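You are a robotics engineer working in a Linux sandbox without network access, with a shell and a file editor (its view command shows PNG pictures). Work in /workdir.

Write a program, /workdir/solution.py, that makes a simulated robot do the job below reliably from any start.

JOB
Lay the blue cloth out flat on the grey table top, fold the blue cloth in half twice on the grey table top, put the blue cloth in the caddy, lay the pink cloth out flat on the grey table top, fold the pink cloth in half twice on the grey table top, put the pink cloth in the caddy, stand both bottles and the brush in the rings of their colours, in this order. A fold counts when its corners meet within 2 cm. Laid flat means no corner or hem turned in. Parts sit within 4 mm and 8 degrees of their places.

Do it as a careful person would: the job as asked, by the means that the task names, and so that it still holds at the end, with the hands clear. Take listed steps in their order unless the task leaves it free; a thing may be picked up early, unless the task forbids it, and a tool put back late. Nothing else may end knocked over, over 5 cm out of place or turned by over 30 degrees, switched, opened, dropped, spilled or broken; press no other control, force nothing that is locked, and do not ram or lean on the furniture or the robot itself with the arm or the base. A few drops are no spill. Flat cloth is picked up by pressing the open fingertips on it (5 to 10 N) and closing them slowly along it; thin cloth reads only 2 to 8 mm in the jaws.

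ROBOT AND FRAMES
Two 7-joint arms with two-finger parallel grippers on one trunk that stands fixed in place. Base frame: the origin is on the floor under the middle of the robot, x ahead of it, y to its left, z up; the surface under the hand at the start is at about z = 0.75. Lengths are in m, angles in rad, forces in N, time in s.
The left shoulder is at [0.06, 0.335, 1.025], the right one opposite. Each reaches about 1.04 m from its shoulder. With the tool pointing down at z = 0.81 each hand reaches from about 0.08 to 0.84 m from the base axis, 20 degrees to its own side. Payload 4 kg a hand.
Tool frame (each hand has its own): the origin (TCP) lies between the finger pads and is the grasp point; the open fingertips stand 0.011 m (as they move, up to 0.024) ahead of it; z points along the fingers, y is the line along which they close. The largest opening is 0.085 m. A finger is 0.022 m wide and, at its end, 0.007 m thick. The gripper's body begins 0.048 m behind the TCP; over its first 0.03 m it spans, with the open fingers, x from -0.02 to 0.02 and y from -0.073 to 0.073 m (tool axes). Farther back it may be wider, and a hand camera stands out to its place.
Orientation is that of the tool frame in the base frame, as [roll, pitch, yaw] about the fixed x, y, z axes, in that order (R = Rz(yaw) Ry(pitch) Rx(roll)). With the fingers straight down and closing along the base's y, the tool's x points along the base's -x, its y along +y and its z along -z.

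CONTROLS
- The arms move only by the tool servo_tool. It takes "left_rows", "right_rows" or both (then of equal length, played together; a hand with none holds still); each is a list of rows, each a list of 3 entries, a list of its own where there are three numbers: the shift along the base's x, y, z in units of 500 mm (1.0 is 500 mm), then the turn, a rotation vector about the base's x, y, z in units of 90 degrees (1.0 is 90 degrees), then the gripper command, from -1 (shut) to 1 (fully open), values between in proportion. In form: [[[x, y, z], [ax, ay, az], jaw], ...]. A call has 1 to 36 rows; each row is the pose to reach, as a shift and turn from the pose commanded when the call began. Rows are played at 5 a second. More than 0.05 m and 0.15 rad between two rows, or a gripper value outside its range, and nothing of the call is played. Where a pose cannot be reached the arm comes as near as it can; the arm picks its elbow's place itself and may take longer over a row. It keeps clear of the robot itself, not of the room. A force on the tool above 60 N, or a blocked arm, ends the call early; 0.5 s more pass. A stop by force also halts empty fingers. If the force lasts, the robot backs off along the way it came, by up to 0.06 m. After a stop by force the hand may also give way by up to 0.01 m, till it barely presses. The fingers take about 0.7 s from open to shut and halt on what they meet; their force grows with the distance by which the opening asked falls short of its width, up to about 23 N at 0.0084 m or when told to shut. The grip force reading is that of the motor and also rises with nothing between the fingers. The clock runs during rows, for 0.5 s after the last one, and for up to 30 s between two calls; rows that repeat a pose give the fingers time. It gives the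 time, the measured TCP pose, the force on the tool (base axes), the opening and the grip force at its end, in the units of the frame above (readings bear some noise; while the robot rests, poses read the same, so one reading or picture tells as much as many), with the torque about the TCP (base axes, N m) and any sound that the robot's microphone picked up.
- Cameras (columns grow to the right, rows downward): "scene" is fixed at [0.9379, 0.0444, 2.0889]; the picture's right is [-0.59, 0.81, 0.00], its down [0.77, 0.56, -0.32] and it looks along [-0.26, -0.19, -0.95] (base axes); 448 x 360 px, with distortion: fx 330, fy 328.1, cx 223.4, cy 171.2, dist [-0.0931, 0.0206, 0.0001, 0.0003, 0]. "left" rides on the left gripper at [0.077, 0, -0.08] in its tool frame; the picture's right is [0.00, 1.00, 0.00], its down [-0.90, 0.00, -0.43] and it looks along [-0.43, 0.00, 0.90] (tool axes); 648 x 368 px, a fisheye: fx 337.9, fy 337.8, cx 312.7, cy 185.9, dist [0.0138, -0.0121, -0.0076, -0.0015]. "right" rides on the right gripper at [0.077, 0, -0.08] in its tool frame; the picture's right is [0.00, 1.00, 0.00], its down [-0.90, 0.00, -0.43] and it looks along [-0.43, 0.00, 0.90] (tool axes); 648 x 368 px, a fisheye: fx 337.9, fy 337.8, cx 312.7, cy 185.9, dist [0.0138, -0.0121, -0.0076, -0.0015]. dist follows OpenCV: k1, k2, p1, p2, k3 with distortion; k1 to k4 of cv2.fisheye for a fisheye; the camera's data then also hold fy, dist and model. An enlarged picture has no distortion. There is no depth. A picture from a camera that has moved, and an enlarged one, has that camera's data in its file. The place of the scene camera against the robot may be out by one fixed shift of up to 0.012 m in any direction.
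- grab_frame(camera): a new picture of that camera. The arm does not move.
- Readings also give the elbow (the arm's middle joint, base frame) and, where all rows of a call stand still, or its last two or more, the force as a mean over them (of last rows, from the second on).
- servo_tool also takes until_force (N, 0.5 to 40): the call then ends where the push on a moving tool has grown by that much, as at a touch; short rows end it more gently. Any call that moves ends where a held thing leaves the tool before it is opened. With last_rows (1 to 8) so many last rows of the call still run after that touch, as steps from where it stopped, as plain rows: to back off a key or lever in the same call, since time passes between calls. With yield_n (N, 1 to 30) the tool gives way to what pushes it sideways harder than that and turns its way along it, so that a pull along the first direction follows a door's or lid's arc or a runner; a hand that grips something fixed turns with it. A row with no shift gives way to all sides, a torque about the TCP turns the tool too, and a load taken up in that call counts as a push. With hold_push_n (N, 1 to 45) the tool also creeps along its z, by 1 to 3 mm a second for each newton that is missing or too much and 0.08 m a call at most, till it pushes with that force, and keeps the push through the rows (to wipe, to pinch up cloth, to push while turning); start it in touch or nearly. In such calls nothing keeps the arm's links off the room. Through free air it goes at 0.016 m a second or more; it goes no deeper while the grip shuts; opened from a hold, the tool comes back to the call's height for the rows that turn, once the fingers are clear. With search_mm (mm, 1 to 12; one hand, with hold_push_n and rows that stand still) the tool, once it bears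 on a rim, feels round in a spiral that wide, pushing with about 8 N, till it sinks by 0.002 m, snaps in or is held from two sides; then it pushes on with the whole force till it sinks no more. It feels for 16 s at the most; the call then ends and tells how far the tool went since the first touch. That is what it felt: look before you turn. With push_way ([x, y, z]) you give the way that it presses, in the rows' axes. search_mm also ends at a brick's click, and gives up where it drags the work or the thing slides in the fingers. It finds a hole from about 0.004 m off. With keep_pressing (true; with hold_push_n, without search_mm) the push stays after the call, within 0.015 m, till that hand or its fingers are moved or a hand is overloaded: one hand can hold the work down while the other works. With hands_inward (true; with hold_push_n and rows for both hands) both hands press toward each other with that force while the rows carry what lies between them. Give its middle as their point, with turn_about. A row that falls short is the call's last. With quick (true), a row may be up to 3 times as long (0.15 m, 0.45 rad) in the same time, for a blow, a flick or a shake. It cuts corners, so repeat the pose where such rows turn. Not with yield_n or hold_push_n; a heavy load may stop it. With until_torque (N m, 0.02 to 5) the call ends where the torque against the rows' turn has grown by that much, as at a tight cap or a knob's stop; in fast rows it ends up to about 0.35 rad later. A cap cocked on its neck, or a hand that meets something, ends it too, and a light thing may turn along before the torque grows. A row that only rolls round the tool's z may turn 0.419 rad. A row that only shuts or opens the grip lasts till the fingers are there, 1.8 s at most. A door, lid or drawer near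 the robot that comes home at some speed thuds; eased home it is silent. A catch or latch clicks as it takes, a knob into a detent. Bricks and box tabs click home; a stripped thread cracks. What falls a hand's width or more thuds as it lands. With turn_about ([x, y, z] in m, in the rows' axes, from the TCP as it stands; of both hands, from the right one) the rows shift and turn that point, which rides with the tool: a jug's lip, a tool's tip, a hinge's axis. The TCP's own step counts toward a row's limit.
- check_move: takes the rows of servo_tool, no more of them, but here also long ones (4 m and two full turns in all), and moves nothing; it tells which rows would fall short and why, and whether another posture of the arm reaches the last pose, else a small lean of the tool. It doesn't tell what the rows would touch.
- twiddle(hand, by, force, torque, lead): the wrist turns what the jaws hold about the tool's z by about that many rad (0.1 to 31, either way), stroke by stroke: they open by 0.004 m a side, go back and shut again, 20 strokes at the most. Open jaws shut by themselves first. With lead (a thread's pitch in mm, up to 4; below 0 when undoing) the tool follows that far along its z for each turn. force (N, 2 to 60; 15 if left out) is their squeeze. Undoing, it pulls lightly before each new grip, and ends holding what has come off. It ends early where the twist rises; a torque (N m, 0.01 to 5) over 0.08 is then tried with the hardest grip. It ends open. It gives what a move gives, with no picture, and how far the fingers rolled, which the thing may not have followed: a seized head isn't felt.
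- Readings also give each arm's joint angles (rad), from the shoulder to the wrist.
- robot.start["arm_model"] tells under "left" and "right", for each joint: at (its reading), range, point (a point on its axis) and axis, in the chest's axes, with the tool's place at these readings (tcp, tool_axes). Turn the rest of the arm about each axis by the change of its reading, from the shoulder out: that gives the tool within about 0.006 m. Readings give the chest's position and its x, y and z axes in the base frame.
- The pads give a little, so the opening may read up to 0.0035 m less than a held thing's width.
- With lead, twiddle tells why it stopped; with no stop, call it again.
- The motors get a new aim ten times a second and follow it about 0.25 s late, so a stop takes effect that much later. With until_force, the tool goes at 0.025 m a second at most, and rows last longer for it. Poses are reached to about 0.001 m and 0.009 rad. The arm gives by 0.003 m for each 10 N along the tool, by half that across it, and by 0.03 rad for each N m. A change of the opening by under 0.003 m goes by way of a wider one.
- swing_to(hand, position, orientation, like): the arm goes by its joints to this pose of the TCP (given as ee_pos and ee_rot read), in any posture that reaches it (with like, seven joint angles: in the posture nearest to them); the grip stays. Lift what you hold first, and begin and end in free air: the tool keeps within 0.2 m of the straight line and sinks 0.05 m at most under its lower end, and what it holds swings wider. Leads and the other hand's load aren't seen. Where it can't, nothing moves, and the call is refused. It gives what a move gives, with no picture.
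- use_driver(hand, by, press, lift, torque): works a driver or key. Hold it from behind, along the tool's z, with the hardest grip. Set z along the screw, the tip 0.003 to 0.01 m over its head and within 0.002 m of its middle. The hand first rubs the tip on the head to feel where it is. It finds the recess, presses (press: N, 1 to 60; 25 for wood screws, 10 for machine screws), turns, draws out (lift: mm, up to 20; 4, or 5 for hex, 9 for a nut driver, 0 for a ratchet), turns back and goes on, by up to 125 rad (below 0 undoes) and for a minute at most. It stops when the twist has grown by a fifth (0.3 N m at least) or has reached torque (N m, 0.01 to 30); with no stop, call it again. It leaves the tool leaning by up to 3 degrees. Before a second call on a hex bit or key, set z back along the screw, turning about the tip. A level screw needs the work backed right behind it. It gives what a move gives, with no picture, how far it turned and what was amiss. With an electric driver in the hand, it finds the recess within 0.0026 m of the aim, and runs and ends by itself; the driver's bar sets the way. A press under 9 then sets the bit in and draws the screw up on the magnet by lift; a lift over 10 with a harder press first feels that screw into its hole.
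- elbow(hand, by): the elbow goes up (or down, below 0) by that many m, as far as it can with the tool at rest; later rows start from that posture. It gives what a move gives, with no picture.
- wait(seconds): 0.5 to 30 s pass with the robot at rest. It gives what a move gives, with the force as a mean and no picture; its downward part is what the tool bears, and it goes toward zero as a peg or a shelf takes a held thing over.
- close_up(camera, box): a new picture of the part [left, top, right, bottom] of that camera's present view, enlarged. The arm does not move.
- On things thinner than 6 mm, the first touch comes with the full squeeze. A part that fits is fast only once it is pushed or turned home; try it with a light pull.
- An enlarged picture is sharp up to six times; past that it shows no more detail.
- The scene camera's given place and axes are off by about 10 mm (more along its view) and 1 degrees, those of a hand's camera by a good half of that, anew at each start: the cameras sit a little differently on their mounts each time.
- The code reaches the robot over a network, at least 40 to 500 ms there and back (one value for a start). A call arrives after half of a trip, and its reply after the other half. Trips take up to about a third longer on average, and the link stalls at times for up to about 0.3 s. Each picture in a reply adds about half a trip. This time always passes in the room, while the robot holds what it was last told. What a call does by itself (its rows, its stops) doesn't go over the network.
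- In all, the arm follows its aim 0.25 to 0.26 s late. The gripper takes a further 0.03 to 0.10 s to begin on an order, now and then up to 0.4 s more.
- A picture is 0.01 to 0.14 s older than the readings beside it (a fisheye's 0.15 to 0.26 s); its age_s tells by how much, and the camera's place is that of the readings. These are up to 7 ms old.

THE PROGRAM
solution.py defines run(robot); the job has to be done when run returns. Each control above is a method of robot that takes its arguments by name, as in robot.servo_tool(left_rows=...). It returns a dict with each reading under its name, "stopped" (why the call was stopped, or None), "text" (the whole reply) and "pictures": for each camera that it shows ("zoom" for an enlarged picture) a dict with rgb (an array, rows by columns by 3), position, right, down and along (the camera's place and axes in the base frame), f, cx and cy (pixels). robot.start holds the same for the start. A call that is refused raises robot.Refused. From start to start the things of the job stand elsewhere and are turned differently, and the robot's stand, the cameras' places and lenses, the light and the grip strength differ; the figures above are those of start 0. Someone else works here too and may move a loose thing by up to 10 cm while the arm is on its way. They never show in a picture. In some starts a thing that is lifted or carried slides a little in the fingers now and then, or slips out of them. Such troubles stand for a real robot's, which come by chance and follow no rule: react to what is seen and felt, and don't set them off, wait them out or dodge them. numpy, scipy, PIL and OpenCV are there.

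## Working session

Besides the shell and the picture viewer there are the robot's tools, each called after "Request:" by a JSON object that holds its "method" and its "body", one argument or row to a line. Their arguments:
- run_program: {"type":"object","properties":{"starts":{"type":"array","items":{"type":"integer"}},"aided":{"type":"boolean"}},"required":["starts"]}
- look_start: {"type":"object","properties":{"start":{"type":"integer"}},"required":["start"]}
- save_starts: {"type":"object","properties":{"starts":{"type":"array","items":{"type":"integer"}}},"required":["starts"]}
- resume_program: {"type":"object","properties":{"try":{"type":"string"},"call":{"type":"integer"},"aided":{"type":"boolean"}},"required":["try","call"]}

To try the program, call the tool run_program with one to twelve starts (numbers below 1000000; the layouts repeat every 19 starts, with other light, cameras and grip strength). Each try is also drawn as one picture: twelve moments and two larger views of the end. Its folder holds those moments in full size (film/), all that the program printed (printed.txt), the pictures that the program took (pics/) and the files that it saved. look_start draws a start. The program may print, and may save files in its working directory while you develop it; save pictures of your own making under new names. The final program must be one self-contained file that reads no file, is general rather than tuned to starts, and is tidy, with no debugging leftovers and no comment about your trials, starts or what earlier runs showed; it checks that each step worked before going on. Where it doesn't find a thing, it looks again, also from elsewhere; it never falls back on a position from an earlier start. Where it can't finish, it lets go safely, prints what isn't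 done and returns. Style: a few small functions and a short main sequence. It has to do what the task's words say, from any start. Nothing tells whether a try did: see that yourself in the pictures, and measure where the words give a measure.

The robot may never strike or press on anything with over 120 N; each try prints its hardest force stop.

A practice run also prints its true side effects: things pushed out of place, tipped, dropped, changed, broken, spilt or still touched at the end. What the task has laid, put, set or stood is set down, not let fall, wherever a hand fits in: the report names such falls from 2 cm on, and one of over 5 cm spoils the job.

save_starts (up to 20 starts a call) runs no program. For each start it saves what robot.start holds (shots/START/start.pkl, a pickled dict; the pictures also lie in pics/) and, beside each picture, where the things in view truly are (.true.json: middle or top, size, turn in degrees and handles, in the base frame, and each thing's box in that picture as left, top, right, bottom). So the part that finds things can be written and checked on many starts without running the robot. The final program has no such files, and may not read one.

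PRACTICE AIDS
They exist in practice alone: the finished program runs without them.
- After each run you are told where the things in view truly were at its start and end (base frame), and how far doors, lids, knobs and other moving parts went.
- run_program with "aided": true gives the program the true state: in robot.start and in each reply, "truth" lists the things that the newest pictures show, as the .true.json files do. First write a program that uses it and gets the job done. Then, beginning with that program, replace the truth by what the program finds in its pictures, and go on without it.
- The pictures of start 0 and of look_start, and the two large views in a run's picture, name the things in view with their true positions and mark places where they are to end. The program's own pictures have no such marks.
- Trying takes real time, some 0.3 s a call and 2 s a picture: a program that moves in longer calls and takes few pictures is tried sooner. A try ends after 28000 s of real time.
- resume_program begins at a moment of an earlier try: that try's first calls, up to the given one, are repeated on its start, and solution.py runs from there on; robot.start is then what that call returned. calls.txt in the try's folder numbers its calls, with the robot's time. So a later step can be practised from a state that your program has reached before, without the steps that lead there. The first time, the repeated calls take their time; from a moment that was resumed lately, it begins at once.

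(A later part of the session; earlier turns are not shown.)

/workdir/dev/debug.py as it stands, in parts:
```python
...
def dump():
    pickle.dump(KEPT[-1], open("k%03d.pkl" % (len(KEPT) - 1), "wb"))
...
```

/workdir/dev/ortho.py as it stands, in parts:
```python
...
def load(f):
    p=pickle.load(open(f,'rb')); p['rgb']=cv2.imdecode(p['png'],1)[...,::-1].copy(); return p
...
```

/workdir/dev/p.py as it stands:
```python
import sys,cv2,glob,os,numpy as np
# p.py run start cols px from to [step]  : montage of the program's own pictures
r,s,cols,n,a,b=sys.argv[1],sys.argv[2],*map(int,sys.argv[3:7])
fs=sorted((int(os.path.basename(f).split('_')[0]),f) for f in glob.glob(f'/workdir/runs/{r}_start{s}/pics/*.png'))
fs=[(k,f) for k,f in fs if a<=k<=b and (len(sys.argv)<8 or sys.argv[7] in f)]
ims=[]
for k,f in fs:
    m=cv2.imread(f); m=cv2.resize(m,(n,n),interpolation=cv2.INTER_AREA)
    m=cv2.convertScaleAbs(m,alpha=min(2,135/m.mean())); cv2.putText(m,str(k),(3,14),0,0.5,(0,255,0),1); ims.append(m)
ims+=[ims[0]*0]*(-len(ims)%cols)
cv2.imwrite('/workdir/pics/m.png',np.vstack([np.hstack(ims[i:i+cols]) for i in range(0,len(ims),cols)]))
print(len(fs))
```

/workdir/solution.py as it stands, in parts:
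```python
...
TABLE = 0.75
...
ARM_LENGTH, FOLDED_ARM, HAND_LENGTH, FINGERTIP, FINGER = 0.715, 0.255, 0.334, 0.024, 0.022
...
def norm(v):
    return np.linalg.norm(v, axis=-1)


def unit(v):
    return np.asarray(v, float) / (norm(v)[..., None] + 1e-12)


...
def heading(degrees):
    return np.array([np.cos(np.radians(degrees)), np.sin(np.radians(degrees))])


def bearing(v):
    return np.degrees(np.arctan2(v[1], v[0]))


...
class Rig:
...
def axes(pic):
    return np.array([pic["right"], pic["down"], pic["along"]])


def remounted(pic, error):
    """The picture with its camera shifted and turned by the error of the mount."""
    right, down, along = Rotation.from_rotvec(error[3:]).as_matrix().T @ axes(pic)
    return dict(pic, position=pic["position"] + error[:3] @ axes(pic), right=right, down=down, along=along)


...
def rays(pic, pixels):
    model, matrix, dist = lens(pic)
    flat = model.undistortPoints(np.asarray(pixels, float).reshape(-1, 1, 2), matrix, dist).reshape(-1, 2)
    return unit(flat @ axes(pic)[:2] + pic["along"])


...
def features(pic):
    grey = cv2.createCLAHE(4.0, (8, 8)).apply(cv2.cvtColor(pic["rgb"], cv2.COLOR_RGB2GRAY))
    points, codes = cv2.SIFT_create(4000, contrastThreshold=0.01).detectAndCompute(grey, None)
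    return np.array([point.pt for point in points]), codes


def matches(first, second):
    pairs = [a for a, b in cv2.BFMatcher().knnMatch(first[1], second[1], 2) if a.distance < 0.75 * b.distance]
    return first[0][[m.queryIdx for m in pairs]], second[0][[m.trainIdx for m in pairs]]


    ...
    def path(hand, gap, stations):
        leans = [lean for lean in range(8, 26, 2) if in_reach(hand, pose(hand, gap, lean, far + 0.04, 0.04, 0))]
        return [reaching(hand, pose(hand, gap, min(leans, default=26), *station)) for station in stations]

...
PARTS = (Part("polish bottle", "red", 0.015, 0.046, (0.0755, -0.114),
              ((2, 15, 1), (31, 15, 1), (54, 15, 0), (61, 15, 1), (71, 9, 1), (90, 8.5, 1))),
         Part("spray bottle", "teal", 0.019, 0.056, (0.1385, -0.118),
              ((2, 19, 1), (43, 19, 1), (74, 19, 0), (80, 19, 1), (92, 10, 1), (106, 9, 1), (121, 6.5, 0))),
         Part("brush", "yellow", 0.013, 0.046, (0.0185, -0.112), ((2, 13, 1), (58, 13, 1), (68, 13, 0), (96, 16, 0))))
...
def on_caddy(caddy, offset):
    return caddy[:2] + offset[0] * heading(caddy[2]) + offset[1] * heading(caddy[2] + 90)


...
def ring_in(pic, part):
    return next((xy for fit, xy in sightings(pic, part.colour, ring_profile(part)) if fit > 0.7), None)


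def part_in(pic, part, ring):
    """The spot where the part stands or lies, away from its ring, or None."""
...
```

View /workdir/pics/m.png

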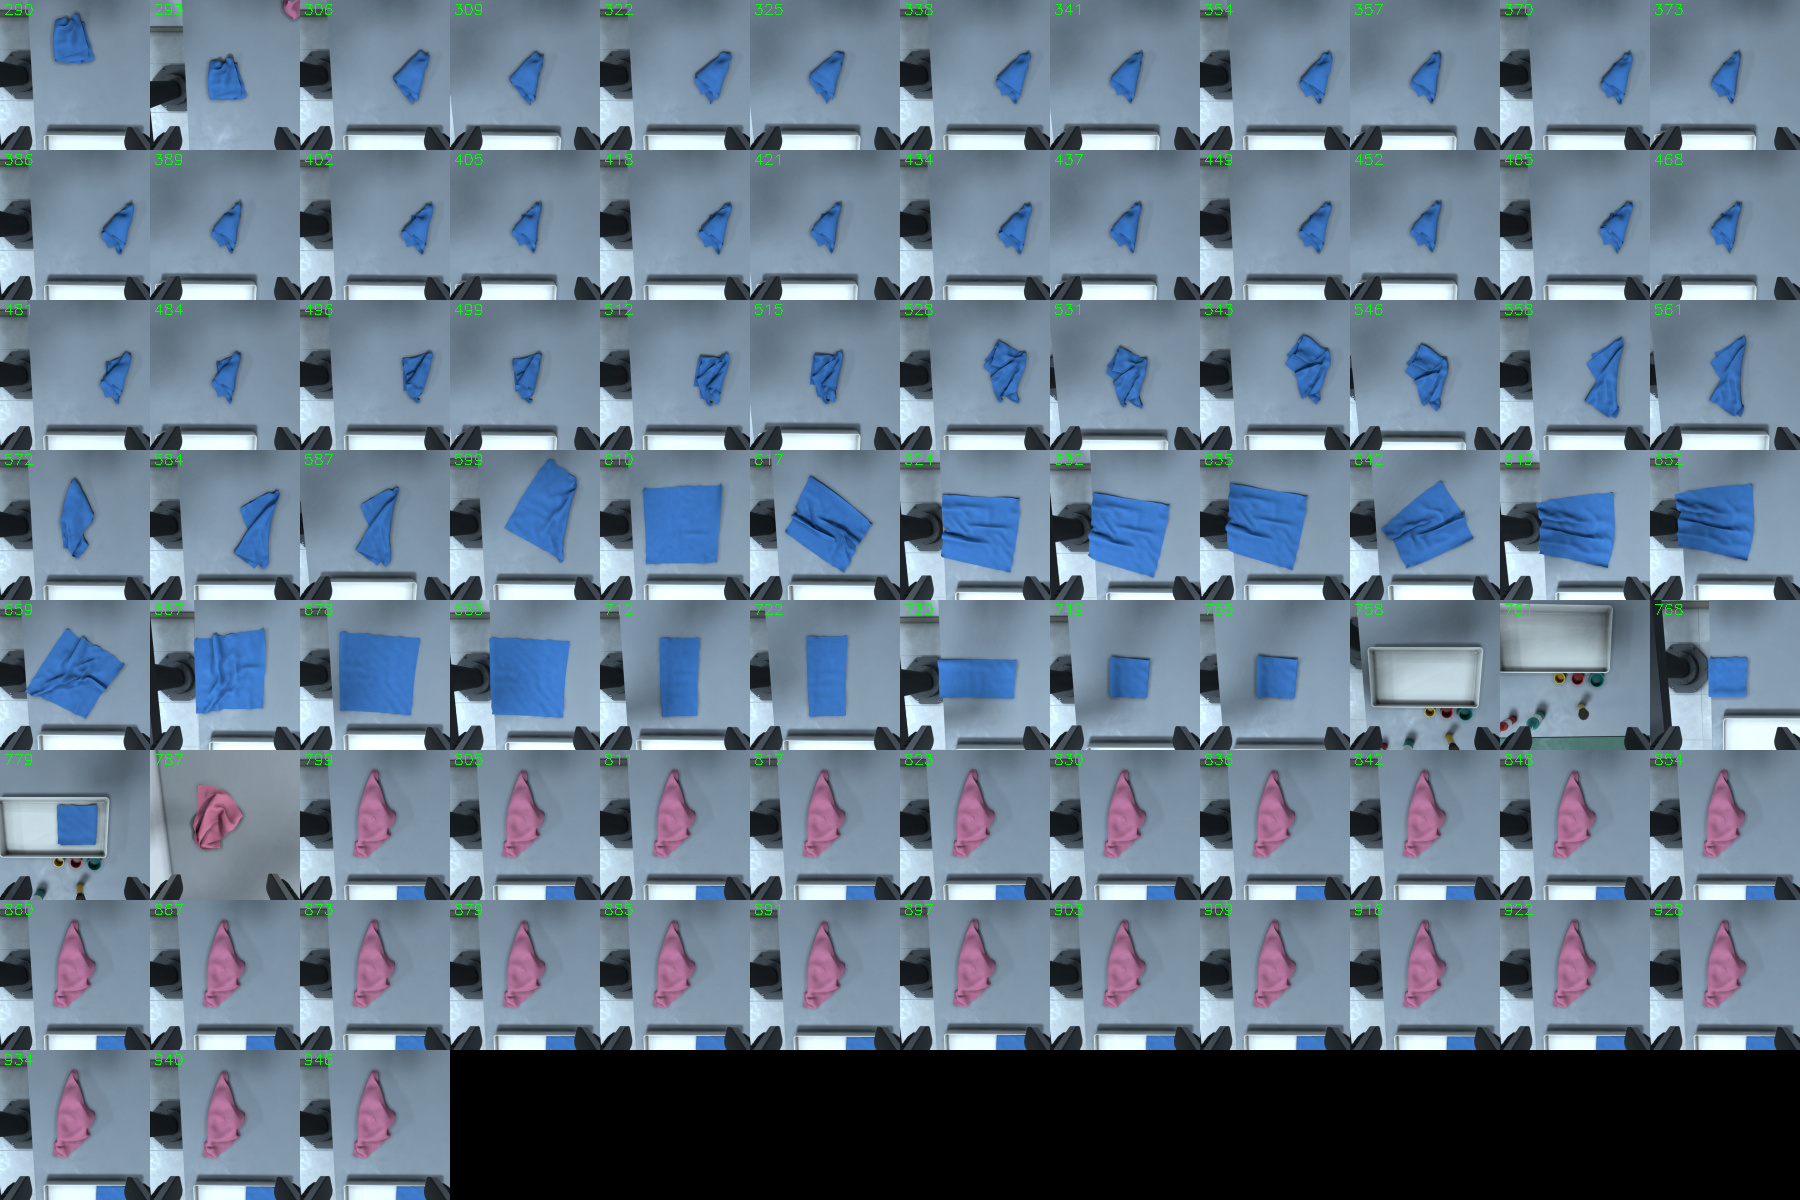

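```bash
cd /workdir && mv dev/p.py dev/pm.py && python3 dev/pm.py 097 121 14 130 40 1200 zoom && cp pics/m.png pics/m1.png && python3 dev/pm.py 097 122 14 130 40 850 zoom && cp pics/m.png pics/m2.png;  python3 dev/pm.py 097 116 14 130 40 786 zoom && cp pics/m.png pics/m3.png
```

```text
131
89
84
```

View /workdir/pics/m1.png

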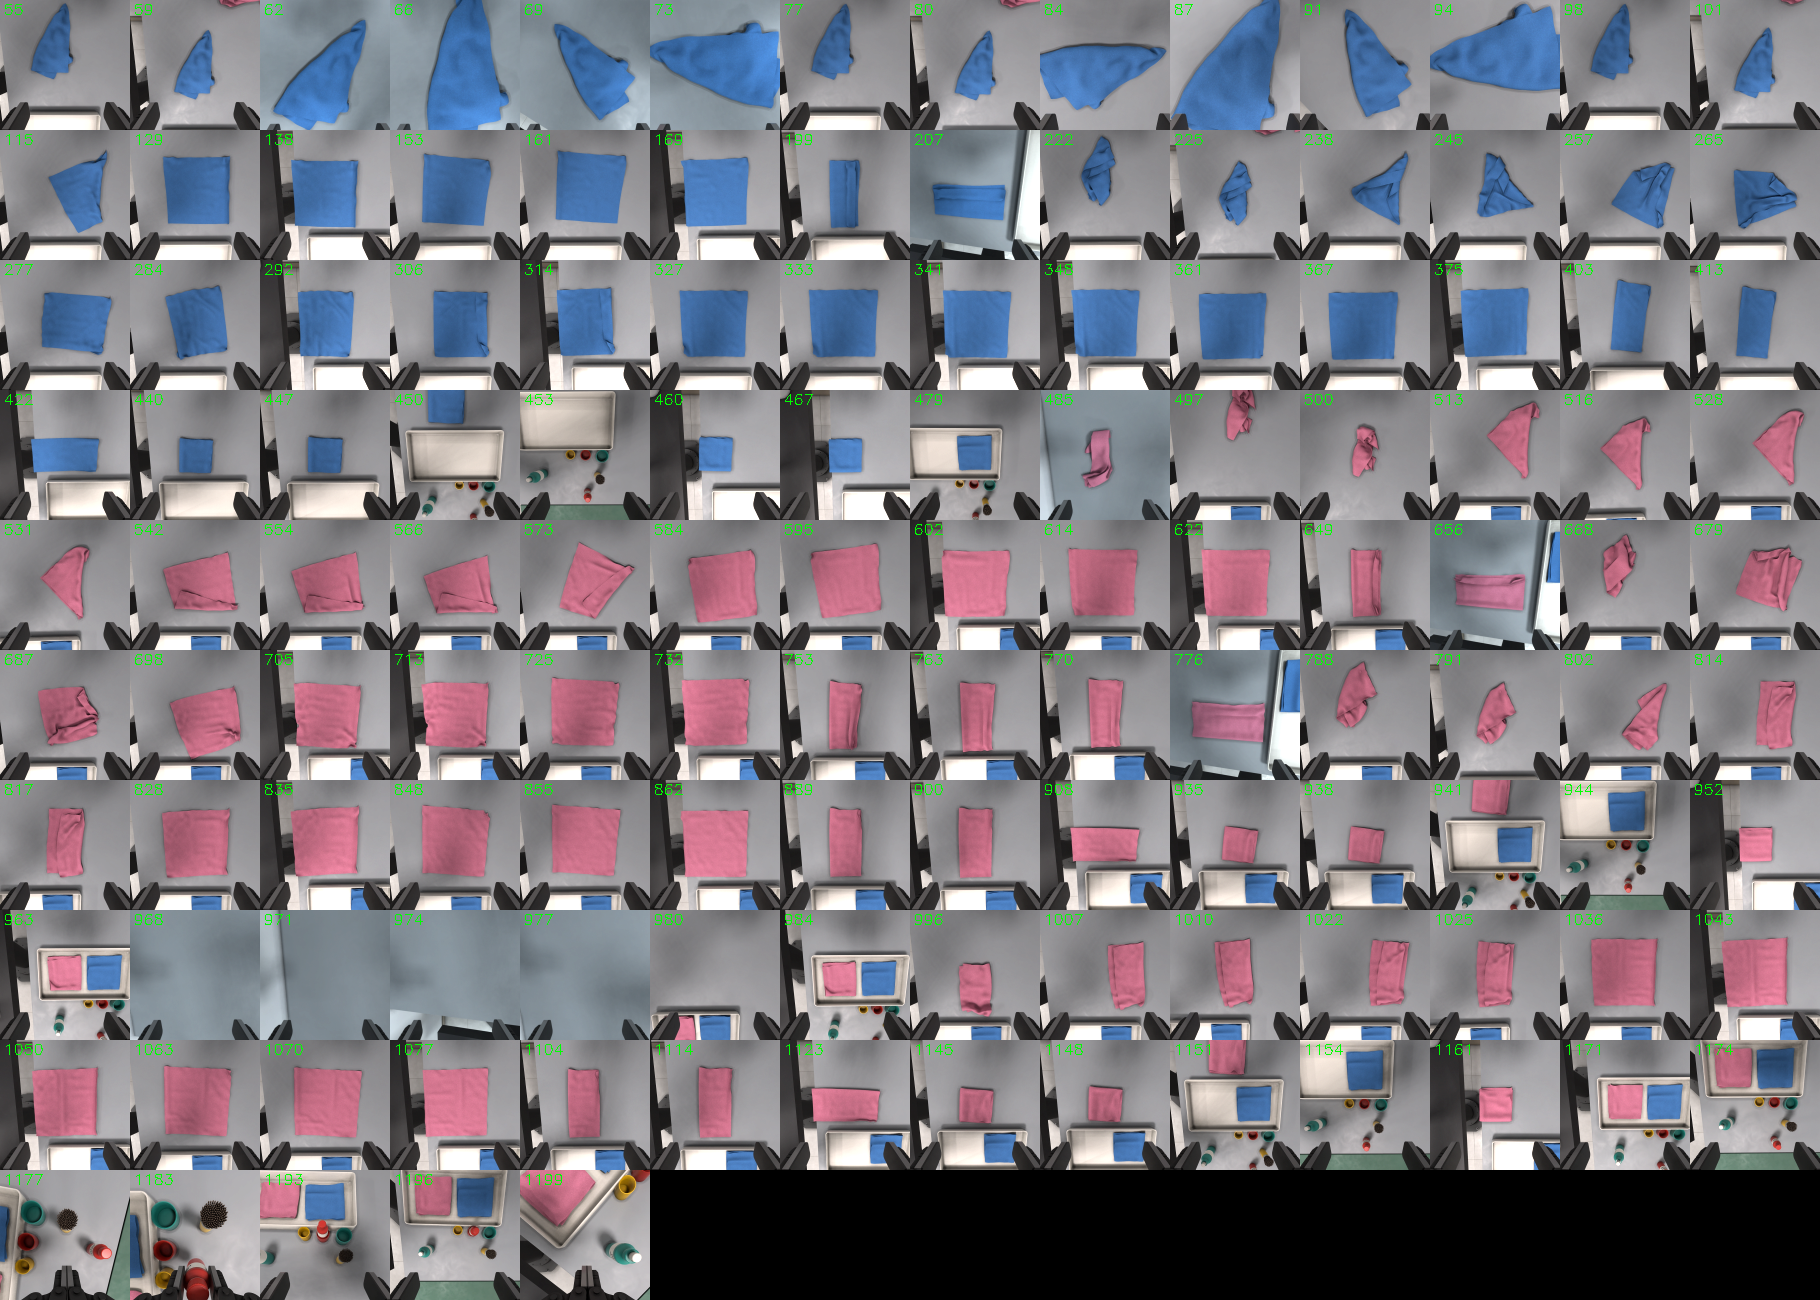

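View /workdir/pics/m2.png

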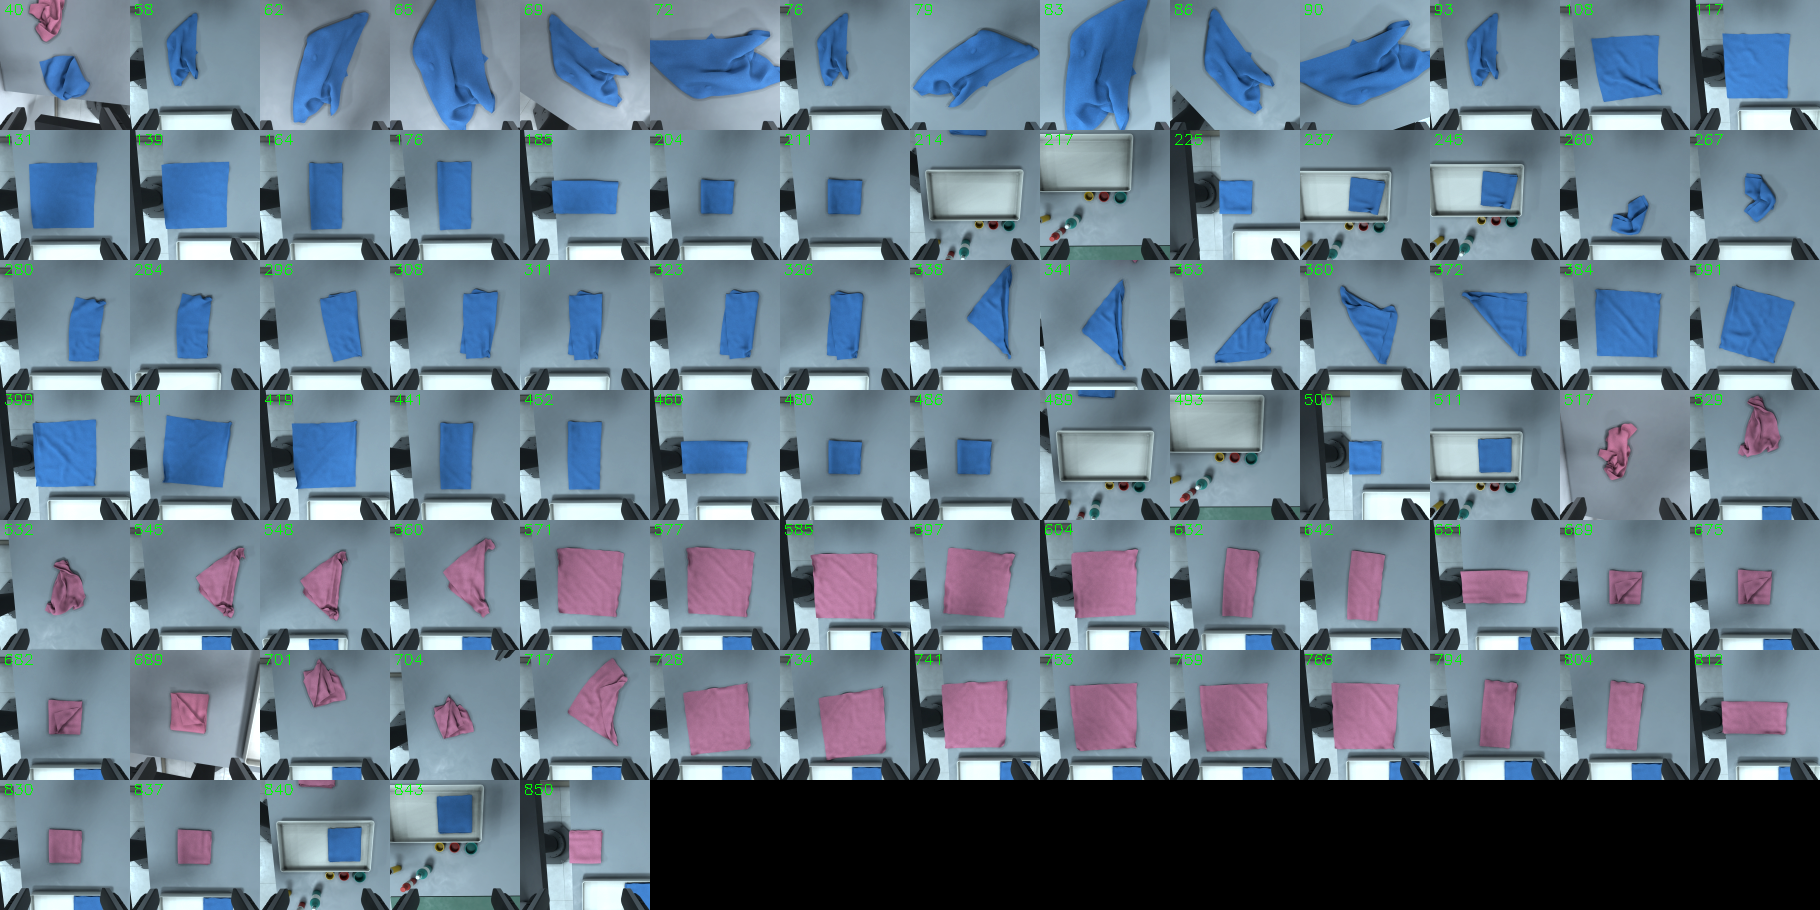

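View /workdir/pics/m3.png

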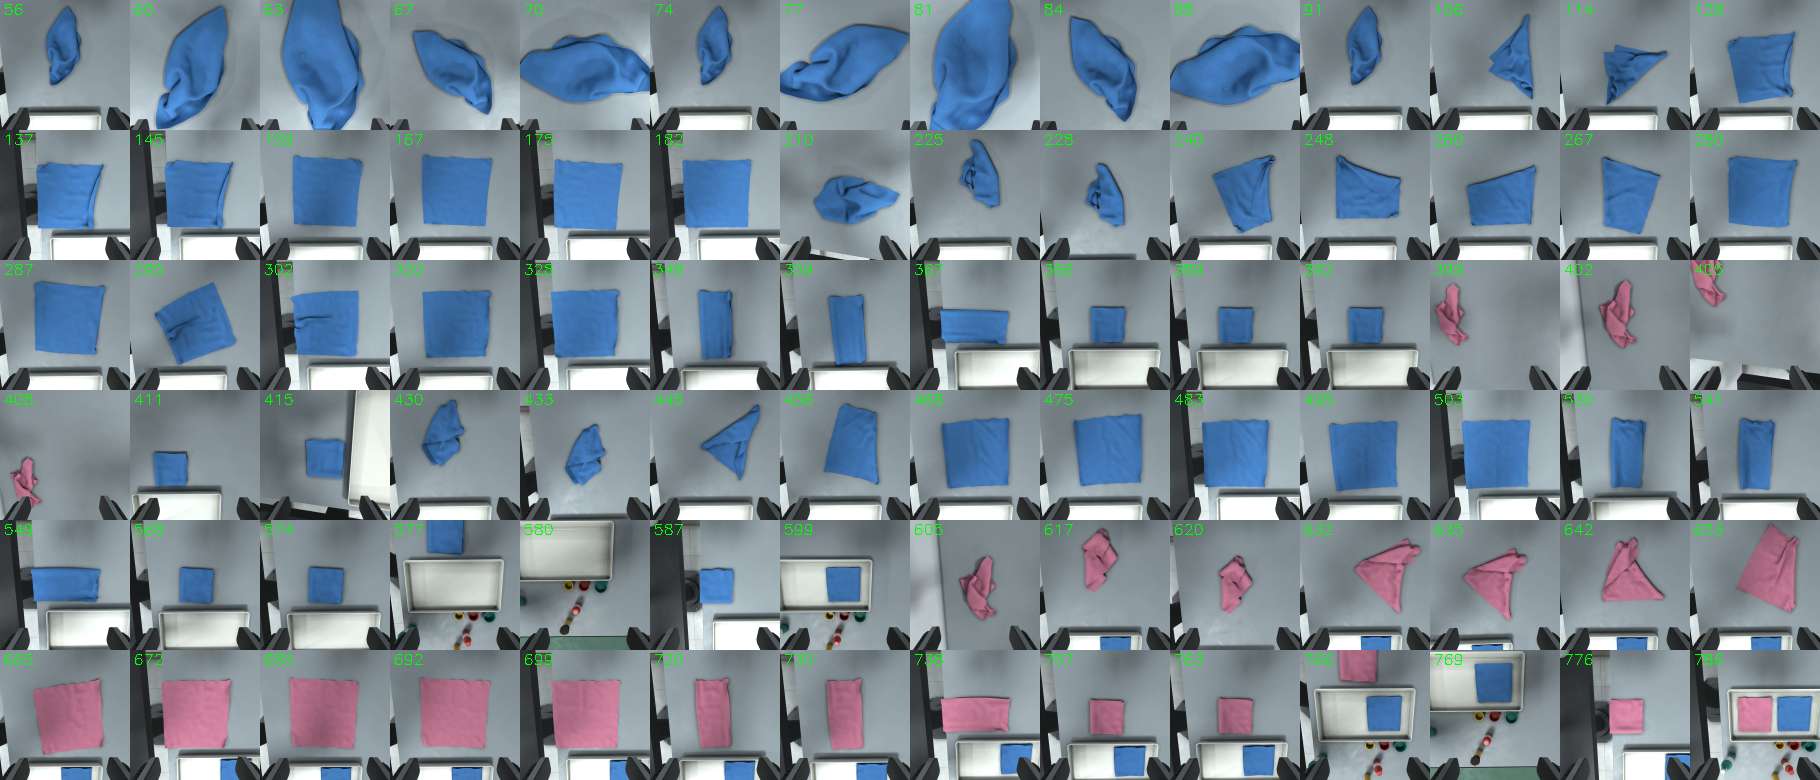

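```bash
cd /workdir && cat dev/x_parts.py dev/parts.sh dev/debug.py; grep -c search_mm runs/094*/log.txt; cat dev/sub.py; cat dev/cal.py | head -30
```

```text
def run(robot):
    rig = Rig(robot)
    caddy = find_caddy(rig, rig.pose["right"][:2] + [0.08, -0.1])
    place = np.array([max(0.53, caddy[0] - 0.05), caddy[1] + 0.3]); rig.between = place[1]
    fetch(rig, "blue", place + [0.03, -0.03], place + [0.03, 0.23])
    calibrate(rig, "right", middle(see_cloth(rig, "blue", place)) - [0, 0.05])
    caddy, spots = survey(rig, PARTS[0], caddy)
    k = int(abs(caddy[0] * 1e5)) % 3; part = PARTS[k]; xy = spots[part]
    way = max((heading(a) for a in range(-180, 10, 15)), key=lambda w: min(norm(s - xy - d * w) for p, s in spots.items() if p != part for d in (-0.04, 0.05, 0.12)))
    travel(rig, {"right": holding(xy - 0.035 * way, 0.075, -180)}, 0.15)
    rig.move({"right": [holding(xy + 0.02 * way, 0.075, -180), reaching("right", holding(xy + 0.02 * way, 0.15, -180))]}, speed=0.04)
    for part in PARTS:
        caddy = stand_part(rig, part, caddy)
    travel(rig, {})
for d in /workdir/runs/$1*; do echo $d; sed -n '/^ring_in/,$p' $d/log.txt | grep -h "^NOTE\|^WIDTHS\|^pick_part.*False\|^seat_part.*None\|^raise\|SOUND\|TEXT" | grep -v "went since" | sed 's/(,\([^,]*\),.*->/\1/; s/TEXT.*| stopped/STOP/; s/TEXT right joints allow[^|]*//; s/NOTE //;s/; the comm.*//' | cut -c1-110 | tr '\n' ';'; echo; done


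# ---- practice only
import time, pickle, sys
LOG = open("log.txt", "w")
KEPT = []
def log(*a):
    print(*a, file=LOG, flush=True)
def truth(name, things=None):
    return next((t for t in (things or KEPT[-1]["truth"] or []) if t["name"] == name), None)
def dump():
    pickle.dump(KEPT[-1], open("k%03d.pkl" % (len(KEPT) - 1), "wb"))
def fmt(v):
    if isinstance(v, Rig): return ""
    if isinstance(v, Part): return v.colour
    if isinstance(v, np.ndarray): return str(np.round(v, 4).tolist()) if v.size < 13 else "arr"
    if isinstance(v, dict): return "pic" if "rgb" in v else "{" + ", ".join(f"{fmt(k)}: {fmt(x)}" for k, x in v.items()) + "}"
    if isinstance(v, (list, tuple)): return "(" + ", ".join(map(fmt, v)) + ")"
    if isinstance(v, float): return "%.4f" % v
    return "" if callable(v) else str(v)
class Spy:
    def __init__(self, robot):
        self.r, self.start, self.Refused, self.n, self.t0 = robot, robot.start, robot.Refused, 0, time.time()
    def __getattr__(self, name):
        def call(**k):
            r = getattr(self.r, name)(**k); self.n += 1; self.last = r
            if name in ("swing_to", "elbow"): log("  SWING", k, r[k["hand"] + "_elbow"])
            for line in r["text"].split("\n"):
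                if "leant" in line or "sound" in line or "heard" in line or "thud" in line: log("  SOUND", line)
            return r
        return call
_move, _picture = Rig.move, Rig.picture
def move(self, paths, *a, **k):
    ok = _move(self, paths, *a, **k)
    for h, p in paths.items():
        log("   #%d t=%.0f w%.0f" % (self.robot.n, self.reply["time"], time.time() - self.robot.t0), sys._getframe(1).f_code.co_name, h, "%.3f %.3f %.3f %.0f %.0f %.0f %.3f" % tuple(p[-1]), "miss %.0f" % (1000 * self.miss(h, p[-1])), "w", self.width(h), "F", self.reply[h + "_wrist_force"], "q", *np.round(self.reply[h + "_joint angles"], 1), "elb %.2f" % self.reply[h + "_elbow"][1], "" if ok else "NOTOK", (self.reply["stopped"] or "")[8:80])
    if not ok and "until_force" not in k: log("     TEXT", " | ".join(l for l in self.reply["text"].split("\n") if not l.startswith(("left_", "right_", "chest", "time")))[:500])
    return ok
def picture(self, camera, box=None):
    pic = _picture(self, camera, box)
    if KEPT: KEPT[-1] = None
    KEPT.append({**{k: v for k, v in pic.items() if k != "rgb"}, "camera": camera, "truth": self.robot.last.get("truth"), "png": cv2.imencode(".jpg", pic["rgb"][..., ::-1], [cv2.IMWRITE_JPEG_QUALITY, 97, cv2.IMWRITE_JPEG_SAMPLING_FACTOR, cv2.IMWRITE_JPEG_SAMPLING_FACTOR_444])[1], "call": self.robot.n, "by": [sys._getframe(i).f_code.co_name for i in (1, 2, 3)]})
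    log("   #%d pic" % self.robot.n, len(KEPT) - 1, camera); dump()
    return pic
Rig.move, Rig.picture = move, picture
def trace(name, after=None):
    f = globals().get(name)
    if f is None: return
    def g(*a, **k):
        r = f(*a, **k)
        log(name, fmt(a), "->", fmt(r))
        if after: after(a, r)
        return r
    globals()[name] = g
def after_see(a, r):
    t = truth(a[1] + " cloth") or {}
    KEPT[-1].update(centre=middle(r), colour=a[1]); dump()
    log("SEEN k%03d #%d t=%.0f %s cover %.2f" % (len(KEPT) - 1, a[0].robot.n, a[0].reply["time"], a[1], area(r) / 0.26 ** 2), [np.round(np.array(v) * 1000).astype(int).tolist() for v in box_faults(r, fit_box(r))], t.get("own_corners"), t.get("lies_open"), t.get("top_z"))
def after_pinch(a, r):
    log("WIDTHS", [a[0].width(h) for h in a[1]])
    if KEPT: KEPT[-1].setdefault("marks", []).extend(p[-1][:2] for p in a[1].values()); KEPT[-1]["note"] = " ".join("%s%.1f" % (h[0], 1000 * a[0].width(h)) for h in a[1]); dump()
trace("see_cloth", after_see); trace("gather", after_pinch); trace("calibrate", lambda a, r: log("MOUNT", fmt(a[0].mount)))
for _n in ("spread", "locate_cloth", "part_in", "ring_in", "caddy_in", "pick_part", "seat_part", "raise_part"): trace(_n)
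_run = run
def run(robot):
    try: _run(Spy(robot))
    except Exception:
        import traceback; log("NOTE CRASH", traceback.format_exc().split("\n")[-2]); log(traceback.format_exc())
def peek(rig):
    rig.picture("scene")
    log("NOTE peek #%d" % rig.robot.n, [(t.get("own_corners")) for t in KEPT[-1]["truth"] or [] if t["name"] == COLOUR + " cloth"], [np.round(rig.measured(h)[0], 3).tolist() for h in HANDS])
    for h in (): cv2.imwrite("p%03d%s.png" % (rig.robot.n, h[0]), rig.robot.close_up(camera=h, box=[193, 128, 433, 368])["pictures"]["zoom"]["rgb"][..., ::-1])
def snap(rig, h):
    cv2.imwrite("p%03d%s.png" % (rig.robot.n, h[0]), rig.robot.close_up(camera=h, box=[193, 100, 433, 340])["pictures"]["zoom"]["rgb"][..., ::-1])
def watch(rig, xy, height=0.13):
    rig.move({"left": [reaching("left", make_pose(np.add(xy, (0, 0.2)), height, 270, (0, -45), OPEN))]}, **BRISK)
def side(rig):
    m = rig.robot.close_up(camera="left", box=[213, 130, 413, 330])["pictures"]["zoom"]["rgb"][::-1, ::-1, ::-1]
    cv2.imwrite("p%03ds.png" % rig.robot.n, m)
    log("NOTE peek #%d" % rig.robot.n, [(t.get("own_corners")) for t in rig.robot.last.get("truth") or [] if t["name"] == COLOUR + " cloth"], np.round(rig.measured("right")[0], 3).tolist())
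def snap(rig, h):
    cv2.imwrite("p%03d%s.png" % (rig.robot.n, h[0]), rig.robot.close_up(camera=h, box=[193, 100, 433, 340])["pictures"]["zoom"]["rgb"][..., ::-1])
    log("NOTE peek #%d" % (rig.robot.n - 1), [(t.get("own_corners")) for t in rig.robot.last.get("truth") or [] if t["name"] == COLOUR + " cloth"], np.round(rig.measured(h)[0], 3).tolist())
SNAP = [193, 100, 433, 340]
def snap(rig, h):
    cv2.imwrite("p%03d%s.png" % (rig.robot.n, h[0]), rig.robot.close_up(camera=h, box=SNAP)["pictures"]["zoom"]["rgb"][..., ::-1])
    log("NOTE peek #%d" % (rig.robot.n - 1), [(t.get("own_corners")) for t in rig.robot.last.get("truth") or [] if t["name"] == COLOUR + " cloth"], np.round(rig.measured(h)[0], 3).tolist())
runs/094_start76/log.txt:0
runs/094_start77/log.txt:0
runs/094_start78/log.txt:0
runs/094_start79/log.txt:0
runs/094_start80/log.txt:0
runs/094_start81/log.txt:0
runs/094_start82/log.txt:0
runs/094_start83/log.txt:0
runs/094_start84/log.txt:0
runs/094_start85/log.txt:0
runs/094_start87/log.txt:0
runs/094_start92/log.txt:0
def sub(f, *pairs):
    f='/workdir/dev/'+f; s=open(f).read()
    for a,b in pairs:
        assert a in s, (f,a)
        s=s.replace(a,b)
    open(f,'w').write(s)
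def redo(f, name, text):
    import re
    f='/workdir/dev/'+f; s=open(f).read()
    m=re.search(r'^def %s\(.*?(?=^\S|\Z)' % name, s[0:], re.S|re.M)
    i=s.index('\ndef %s(' % name)+1
    m=re.search(r'\n\n\n(?=\S)', s[i:]); j=i+m.start() if m else len(s)-1
    s=s[:i]+text.strip('\n')+s[j:] if text.strip() else s[:i-3]+s[j:]
    open(f,'w').write(s)
import sys; sys.path.insert(0,'/workdir/dev'); sys.path.insert(0,'/workdir')
from ortho import load
import solution as S
from solution import *
for a in sys.argv[1:]:
    d,k=a.split(':'); pics=[load(f'/workdir/runs/{d}/k{int(k)+i:03d}.pkl') for i in range(4)]
    found = [features(pic) for pic in pics]
    pairs = [(i, j, *matches(found[i], found[j])) for i, j in itertools.combinations(range(len(pics)), 2)]
    def gaps(error):
        true = [remounted(pic, error) for pic in pics]
        return np.concatenate([0.05 * error] + [unit(np.cross(rays(true[i], a), rays(true[j], b))) @ (true[i]["position"] - true[j]["position"]) for i, j, a, b in pairs if len(a)])
    error = np.zeros(6)
    for scale in (0.003, 0.0005): error = least_squares(gaps, error, loss="cauchy", f_scale=scale).x
    print(a,[p['camera'] for p in pics][0],[len(p[2]) for p in pairs],np.sum(np.abs(gaps(error)) < 0.0005),error.round(4),norm(error[:3]).round(4),norm(error[3:]).round(4))
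```

Request:
{"method": "save_starts", "body": {
  "starts": [114,115,116,117,119,120,121,122,123,125,129,130]
}}

```text
shots/114: start.pkl, pics/000_scene.true.json, pics/000_right.true.json, pics/000_left.true.json
shots/115: start.pkl, pics/000_scene.true.json, pics/000_right.true.json, pics/000_left.true.json
shots/116: start.pkl, pics/000_scene.true.json, pics/000_right.true.json, pics/000_left.true.json
shots/117: start.pkl, pics/000_scene.true.json, pics/000_right.true.json, pics/000_left.true.json
shots/119: start.pkl, pics/000_scene.true.json, pics/000_right.true.json, pics/000_left.true.json
shots/120: start.pkl, pics/000_scene.true.json, pics/000_right.true.json, pics/000_left.true.json
shots/121: start.pkl, pics/000_scene.true.json, pics/000_right.true.json, pics/000_left.true.json
shots/122: start.pkl, pics/000_scene.true.json, pics/000_right.true.json, pics/000_left.true.json
shots/123: start.pkl, pics/000_scene.true.json, pics/000_right.true.json, pics/000_left.true.json
shots/125: start.pkl, pics/000_scene.true.json, pics/000_right.true.json, pics/000_left.true.json
shots/129: start.pkl, pics/000_scene.true.json, pics/000_right.true.json, pics/000_left.true.json
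shots/130: start.pkl, pics/000_scene.true.json, pics/000_right.true.json, pics/000_left.true.json
```

```bash
cd /workdir && cat > dev/off.py <<'E'
import sys,glob,os,json,pickle; sys.path.insert(0,'/workdir')
from solution import *
def pics_of(r,s):
    out={}
    for f in glob.glob(f'/workdir/runs/{r}_start{s}/pics/*_zoom.json'):
        p={k:(np.array(v) if isinstance(v,list) else v) for k,v in json.load(open(f)).items()}; p['file']=f[:-4]+'png'
        out[int(os.path.basename(f).split('_')[0])]=p
    return dict(sorted(out.items()))
def full(p): return dict(p,rgb=cv2.imread(p['file'])[...,::-1].copy())
def mount(P):
    f0=list(P.values())[0]['f']
    ks=[k for k,p in P.items() if abs(p['f']/f0-366/286)<0.0008]
    pics=[full(P[k]) for k in ks[-4:]]
    found = [features(pic) for pic in pics]
    pairs = [(i, j, *matches(found[i], found[j])) for i, j in itertools.combinations(range(len(pics)), 2)]
    def gaps(error):
        true = [remounted(pic, error) for pic in pics]
        return np.concatenate([0.05 * error] + [unit(np.cross(rays(true[i], a), rays(true[j], b))) @ (true[i]["position"] - true[j]["position"]) for i, j, a, b in pairs if len(a)])
    error = np.zeros(6)
    for scale in (0.003, 0.0005): error = least_squares(gaps, error, loss="cauchy", f_scale=scale).x
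    return error,np.sum(np.abs(gaps(error)) < 0.0005),ks
def start(s):
    st=pickle.load(open(f'/workdir/shots/{s}/start.pkl','rb')); T={}
    for f in glob.glob(f'/workdir/shots/{s}/pics/*.true.json'):
        j=json.load(open(f)); j=j if isinstance(j,list) else j['things']
        for t in j: T[t['name']]=t
    return st,T
def tool(st,p):
    c=st['pictures']['right']; R0=Rotation.from_euler('xyz',st['right_ee_rot']).as_matrix()
    Rc=axes(p).T@axes(c); R=Rc@R0
    return p['position']+Rc@(np.array(st['right_ee_pos'])-c['position']),R
if __name__=='__main__':
  out={}
  for s in sys.argv[2:]:
    P=pics_of(sys.argv[1],s); st,T=start(s); e,n,ks=mount(P); print(s,ks,n,e.round(4))
    cad=np.r_[T['caddy']['top'][:2],0]; L=[]
    for k,p in list(P.items())[-(80 if s=='116' else 18):]:
        tcp,R=tool(st,p); lean=np.degrees(np.arccos(-R[2,2]))
        if tcp[2]>0.95: continue
        q=remounted(full(p),e); tip=tcp+FINGERTIP*R[:,2]
        yaw=bearing(-R[:2,2]); ax=tip[:2]+0.013*np.sin(np.radians(lean))*heading(yaw)
        L.append(dict(q,k=k,tip=tip,R=R,ax=ax,lean=lean,cad=cad))
        txt=''
        for part,name in zip(PARTS,('polish bottle','spray bottle','dusting brush')):
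            r=ring_in(q,part); ring=on_caddy(cad,part.ring)
            if r is not None and norm(r-ring)<0.02: txt+=' %s ring %s'%(part.colour,((r-ring)*1000).round(1))
            r=part_in(q,part,ring); t=np.array(T[name]['middle'][:2])
            if r is not None and norm(r[:2]-t)<0.02: txt+=' %s PART %s'%(part.colour,((r[:2]-t)*1000).round(1))
        print('  ',k,'h %.3f lean %.1f yaw %.0f'%(tip[2]-TABLE,lean,yaw),txt)
    out[s]=L
  pickle.dump(out,open('/tmp/gl_%s.pkl'%sys.argv[2],'wb'))
E
head -c 600 shots/116/pics/000_scene.true.json; nproc; for g in "114 115 116" "117 119 120" "121 122 125" "129 130"; do python3 dev/off.py 097 $g > /tmp/o_${g:0:3}.txt 2>&1 & done; wait; cat /tmp/o_1*.txt
```

```text
{"time_s": 0.0, "things": [{"name": "blue cloth", "centre": [0.361, 0.48, 0.768], "corners": [[0.295, 0.529, 0.751], [0.348, 0.407, 0.77], [0.442, 0.459, 0.756], [0.405, 0.583, 0.761]], "top_z": 0.801, "own_corners": [[0.378, 0.494, 0.751], [0.392, 0.423, 0.761], [0.373, 0.483, 0.801], [0.404, 0.559, 0.751]], "lies_open": 0.27, "box": [124, 59, 161, 95]}, {"name": "grey table top", "top": [0.65, 0.1, 0.75], "size": [1.19, 0.79], "yaw": 90.0}, {"name": "caddy", "top": [0.472, -0.165, 0.754], "size": [0.18, 0.344], "yaw": -90.0}, {"name": "pink cloth", "centre": [0.599, 0.326, 0.767], "corners":2
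114 [] 6 [0. 0. 0. 0. 0. 0.]
Traceback (most recent call last):
  File "/workdir/dev/off.py", line 47, in <module>
    r=part_in(q,part,ring); t=np.array(T[name]['middle'][:2])
                                       ~~~~~~~^^^^^^^^^^
KeyError: 'middle'
117 [] 6 [0. 0. 0. 0. 0. 0.]
Traceback (most recent call last):
  File "/workdir/dev/off.py", line 47, in <module>
    r=part_in(q,part,ring); t=np.array(T[name]['middle'][:2])
                                       ~~~~~~~^^^^^^^^^^
KeyError: 'middle'
121 [] 6 [0. 0. 0. 0. 0. 0.]
Traceback (most recent call last):
  File "/workdir/dev/off.py", line 47, in <module>
    r=part_in(q,part,ring); t=np.array(T[name]['middle'][:2])
                                       ~~~~~~~^^^^^^^^^^
KeyError: 'middle'
129 [] 6 [0. 0. 0. 0. 0. 0.]
Traceback (most recent call last):
  File "/workdir/dev/off.py", line 47, in <module>
    r=part_in(q,part,ring); t=np.array(T[name]['middle'][:2])
                                       ~~~~~~~^^^^^^^^^^
KeyError: 'middle'
```

```bash
cd /workdir && for k in 005 008 021 056 060 063 067 070 074 077 081 084 088 091; do python3 -c "
import json;j=json.load(open('runs/097_start116/pics/${k}_zoom.json'));print('$k',j['f'],j['cx'],j['cy'])"; done
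```

```text
005 495.7 323.2 425.8
008 495.7 323.2 425.8
021 495.7 323.2 425.8
056 495.7 323.2 425.8
060 657.8 323.1 455.3
063 657.8 323.1 455.3
067 657.8 323.1 455.3
070 657.8 323.1 455.3
074 495.7 323.2 425.8
077 657.8 323.1 455.3
081 657.8 323.1 455.3
084 657.8 323.1 455.3
088 657.8 323.1 455.3
091 495.7 323.2 425.8
```

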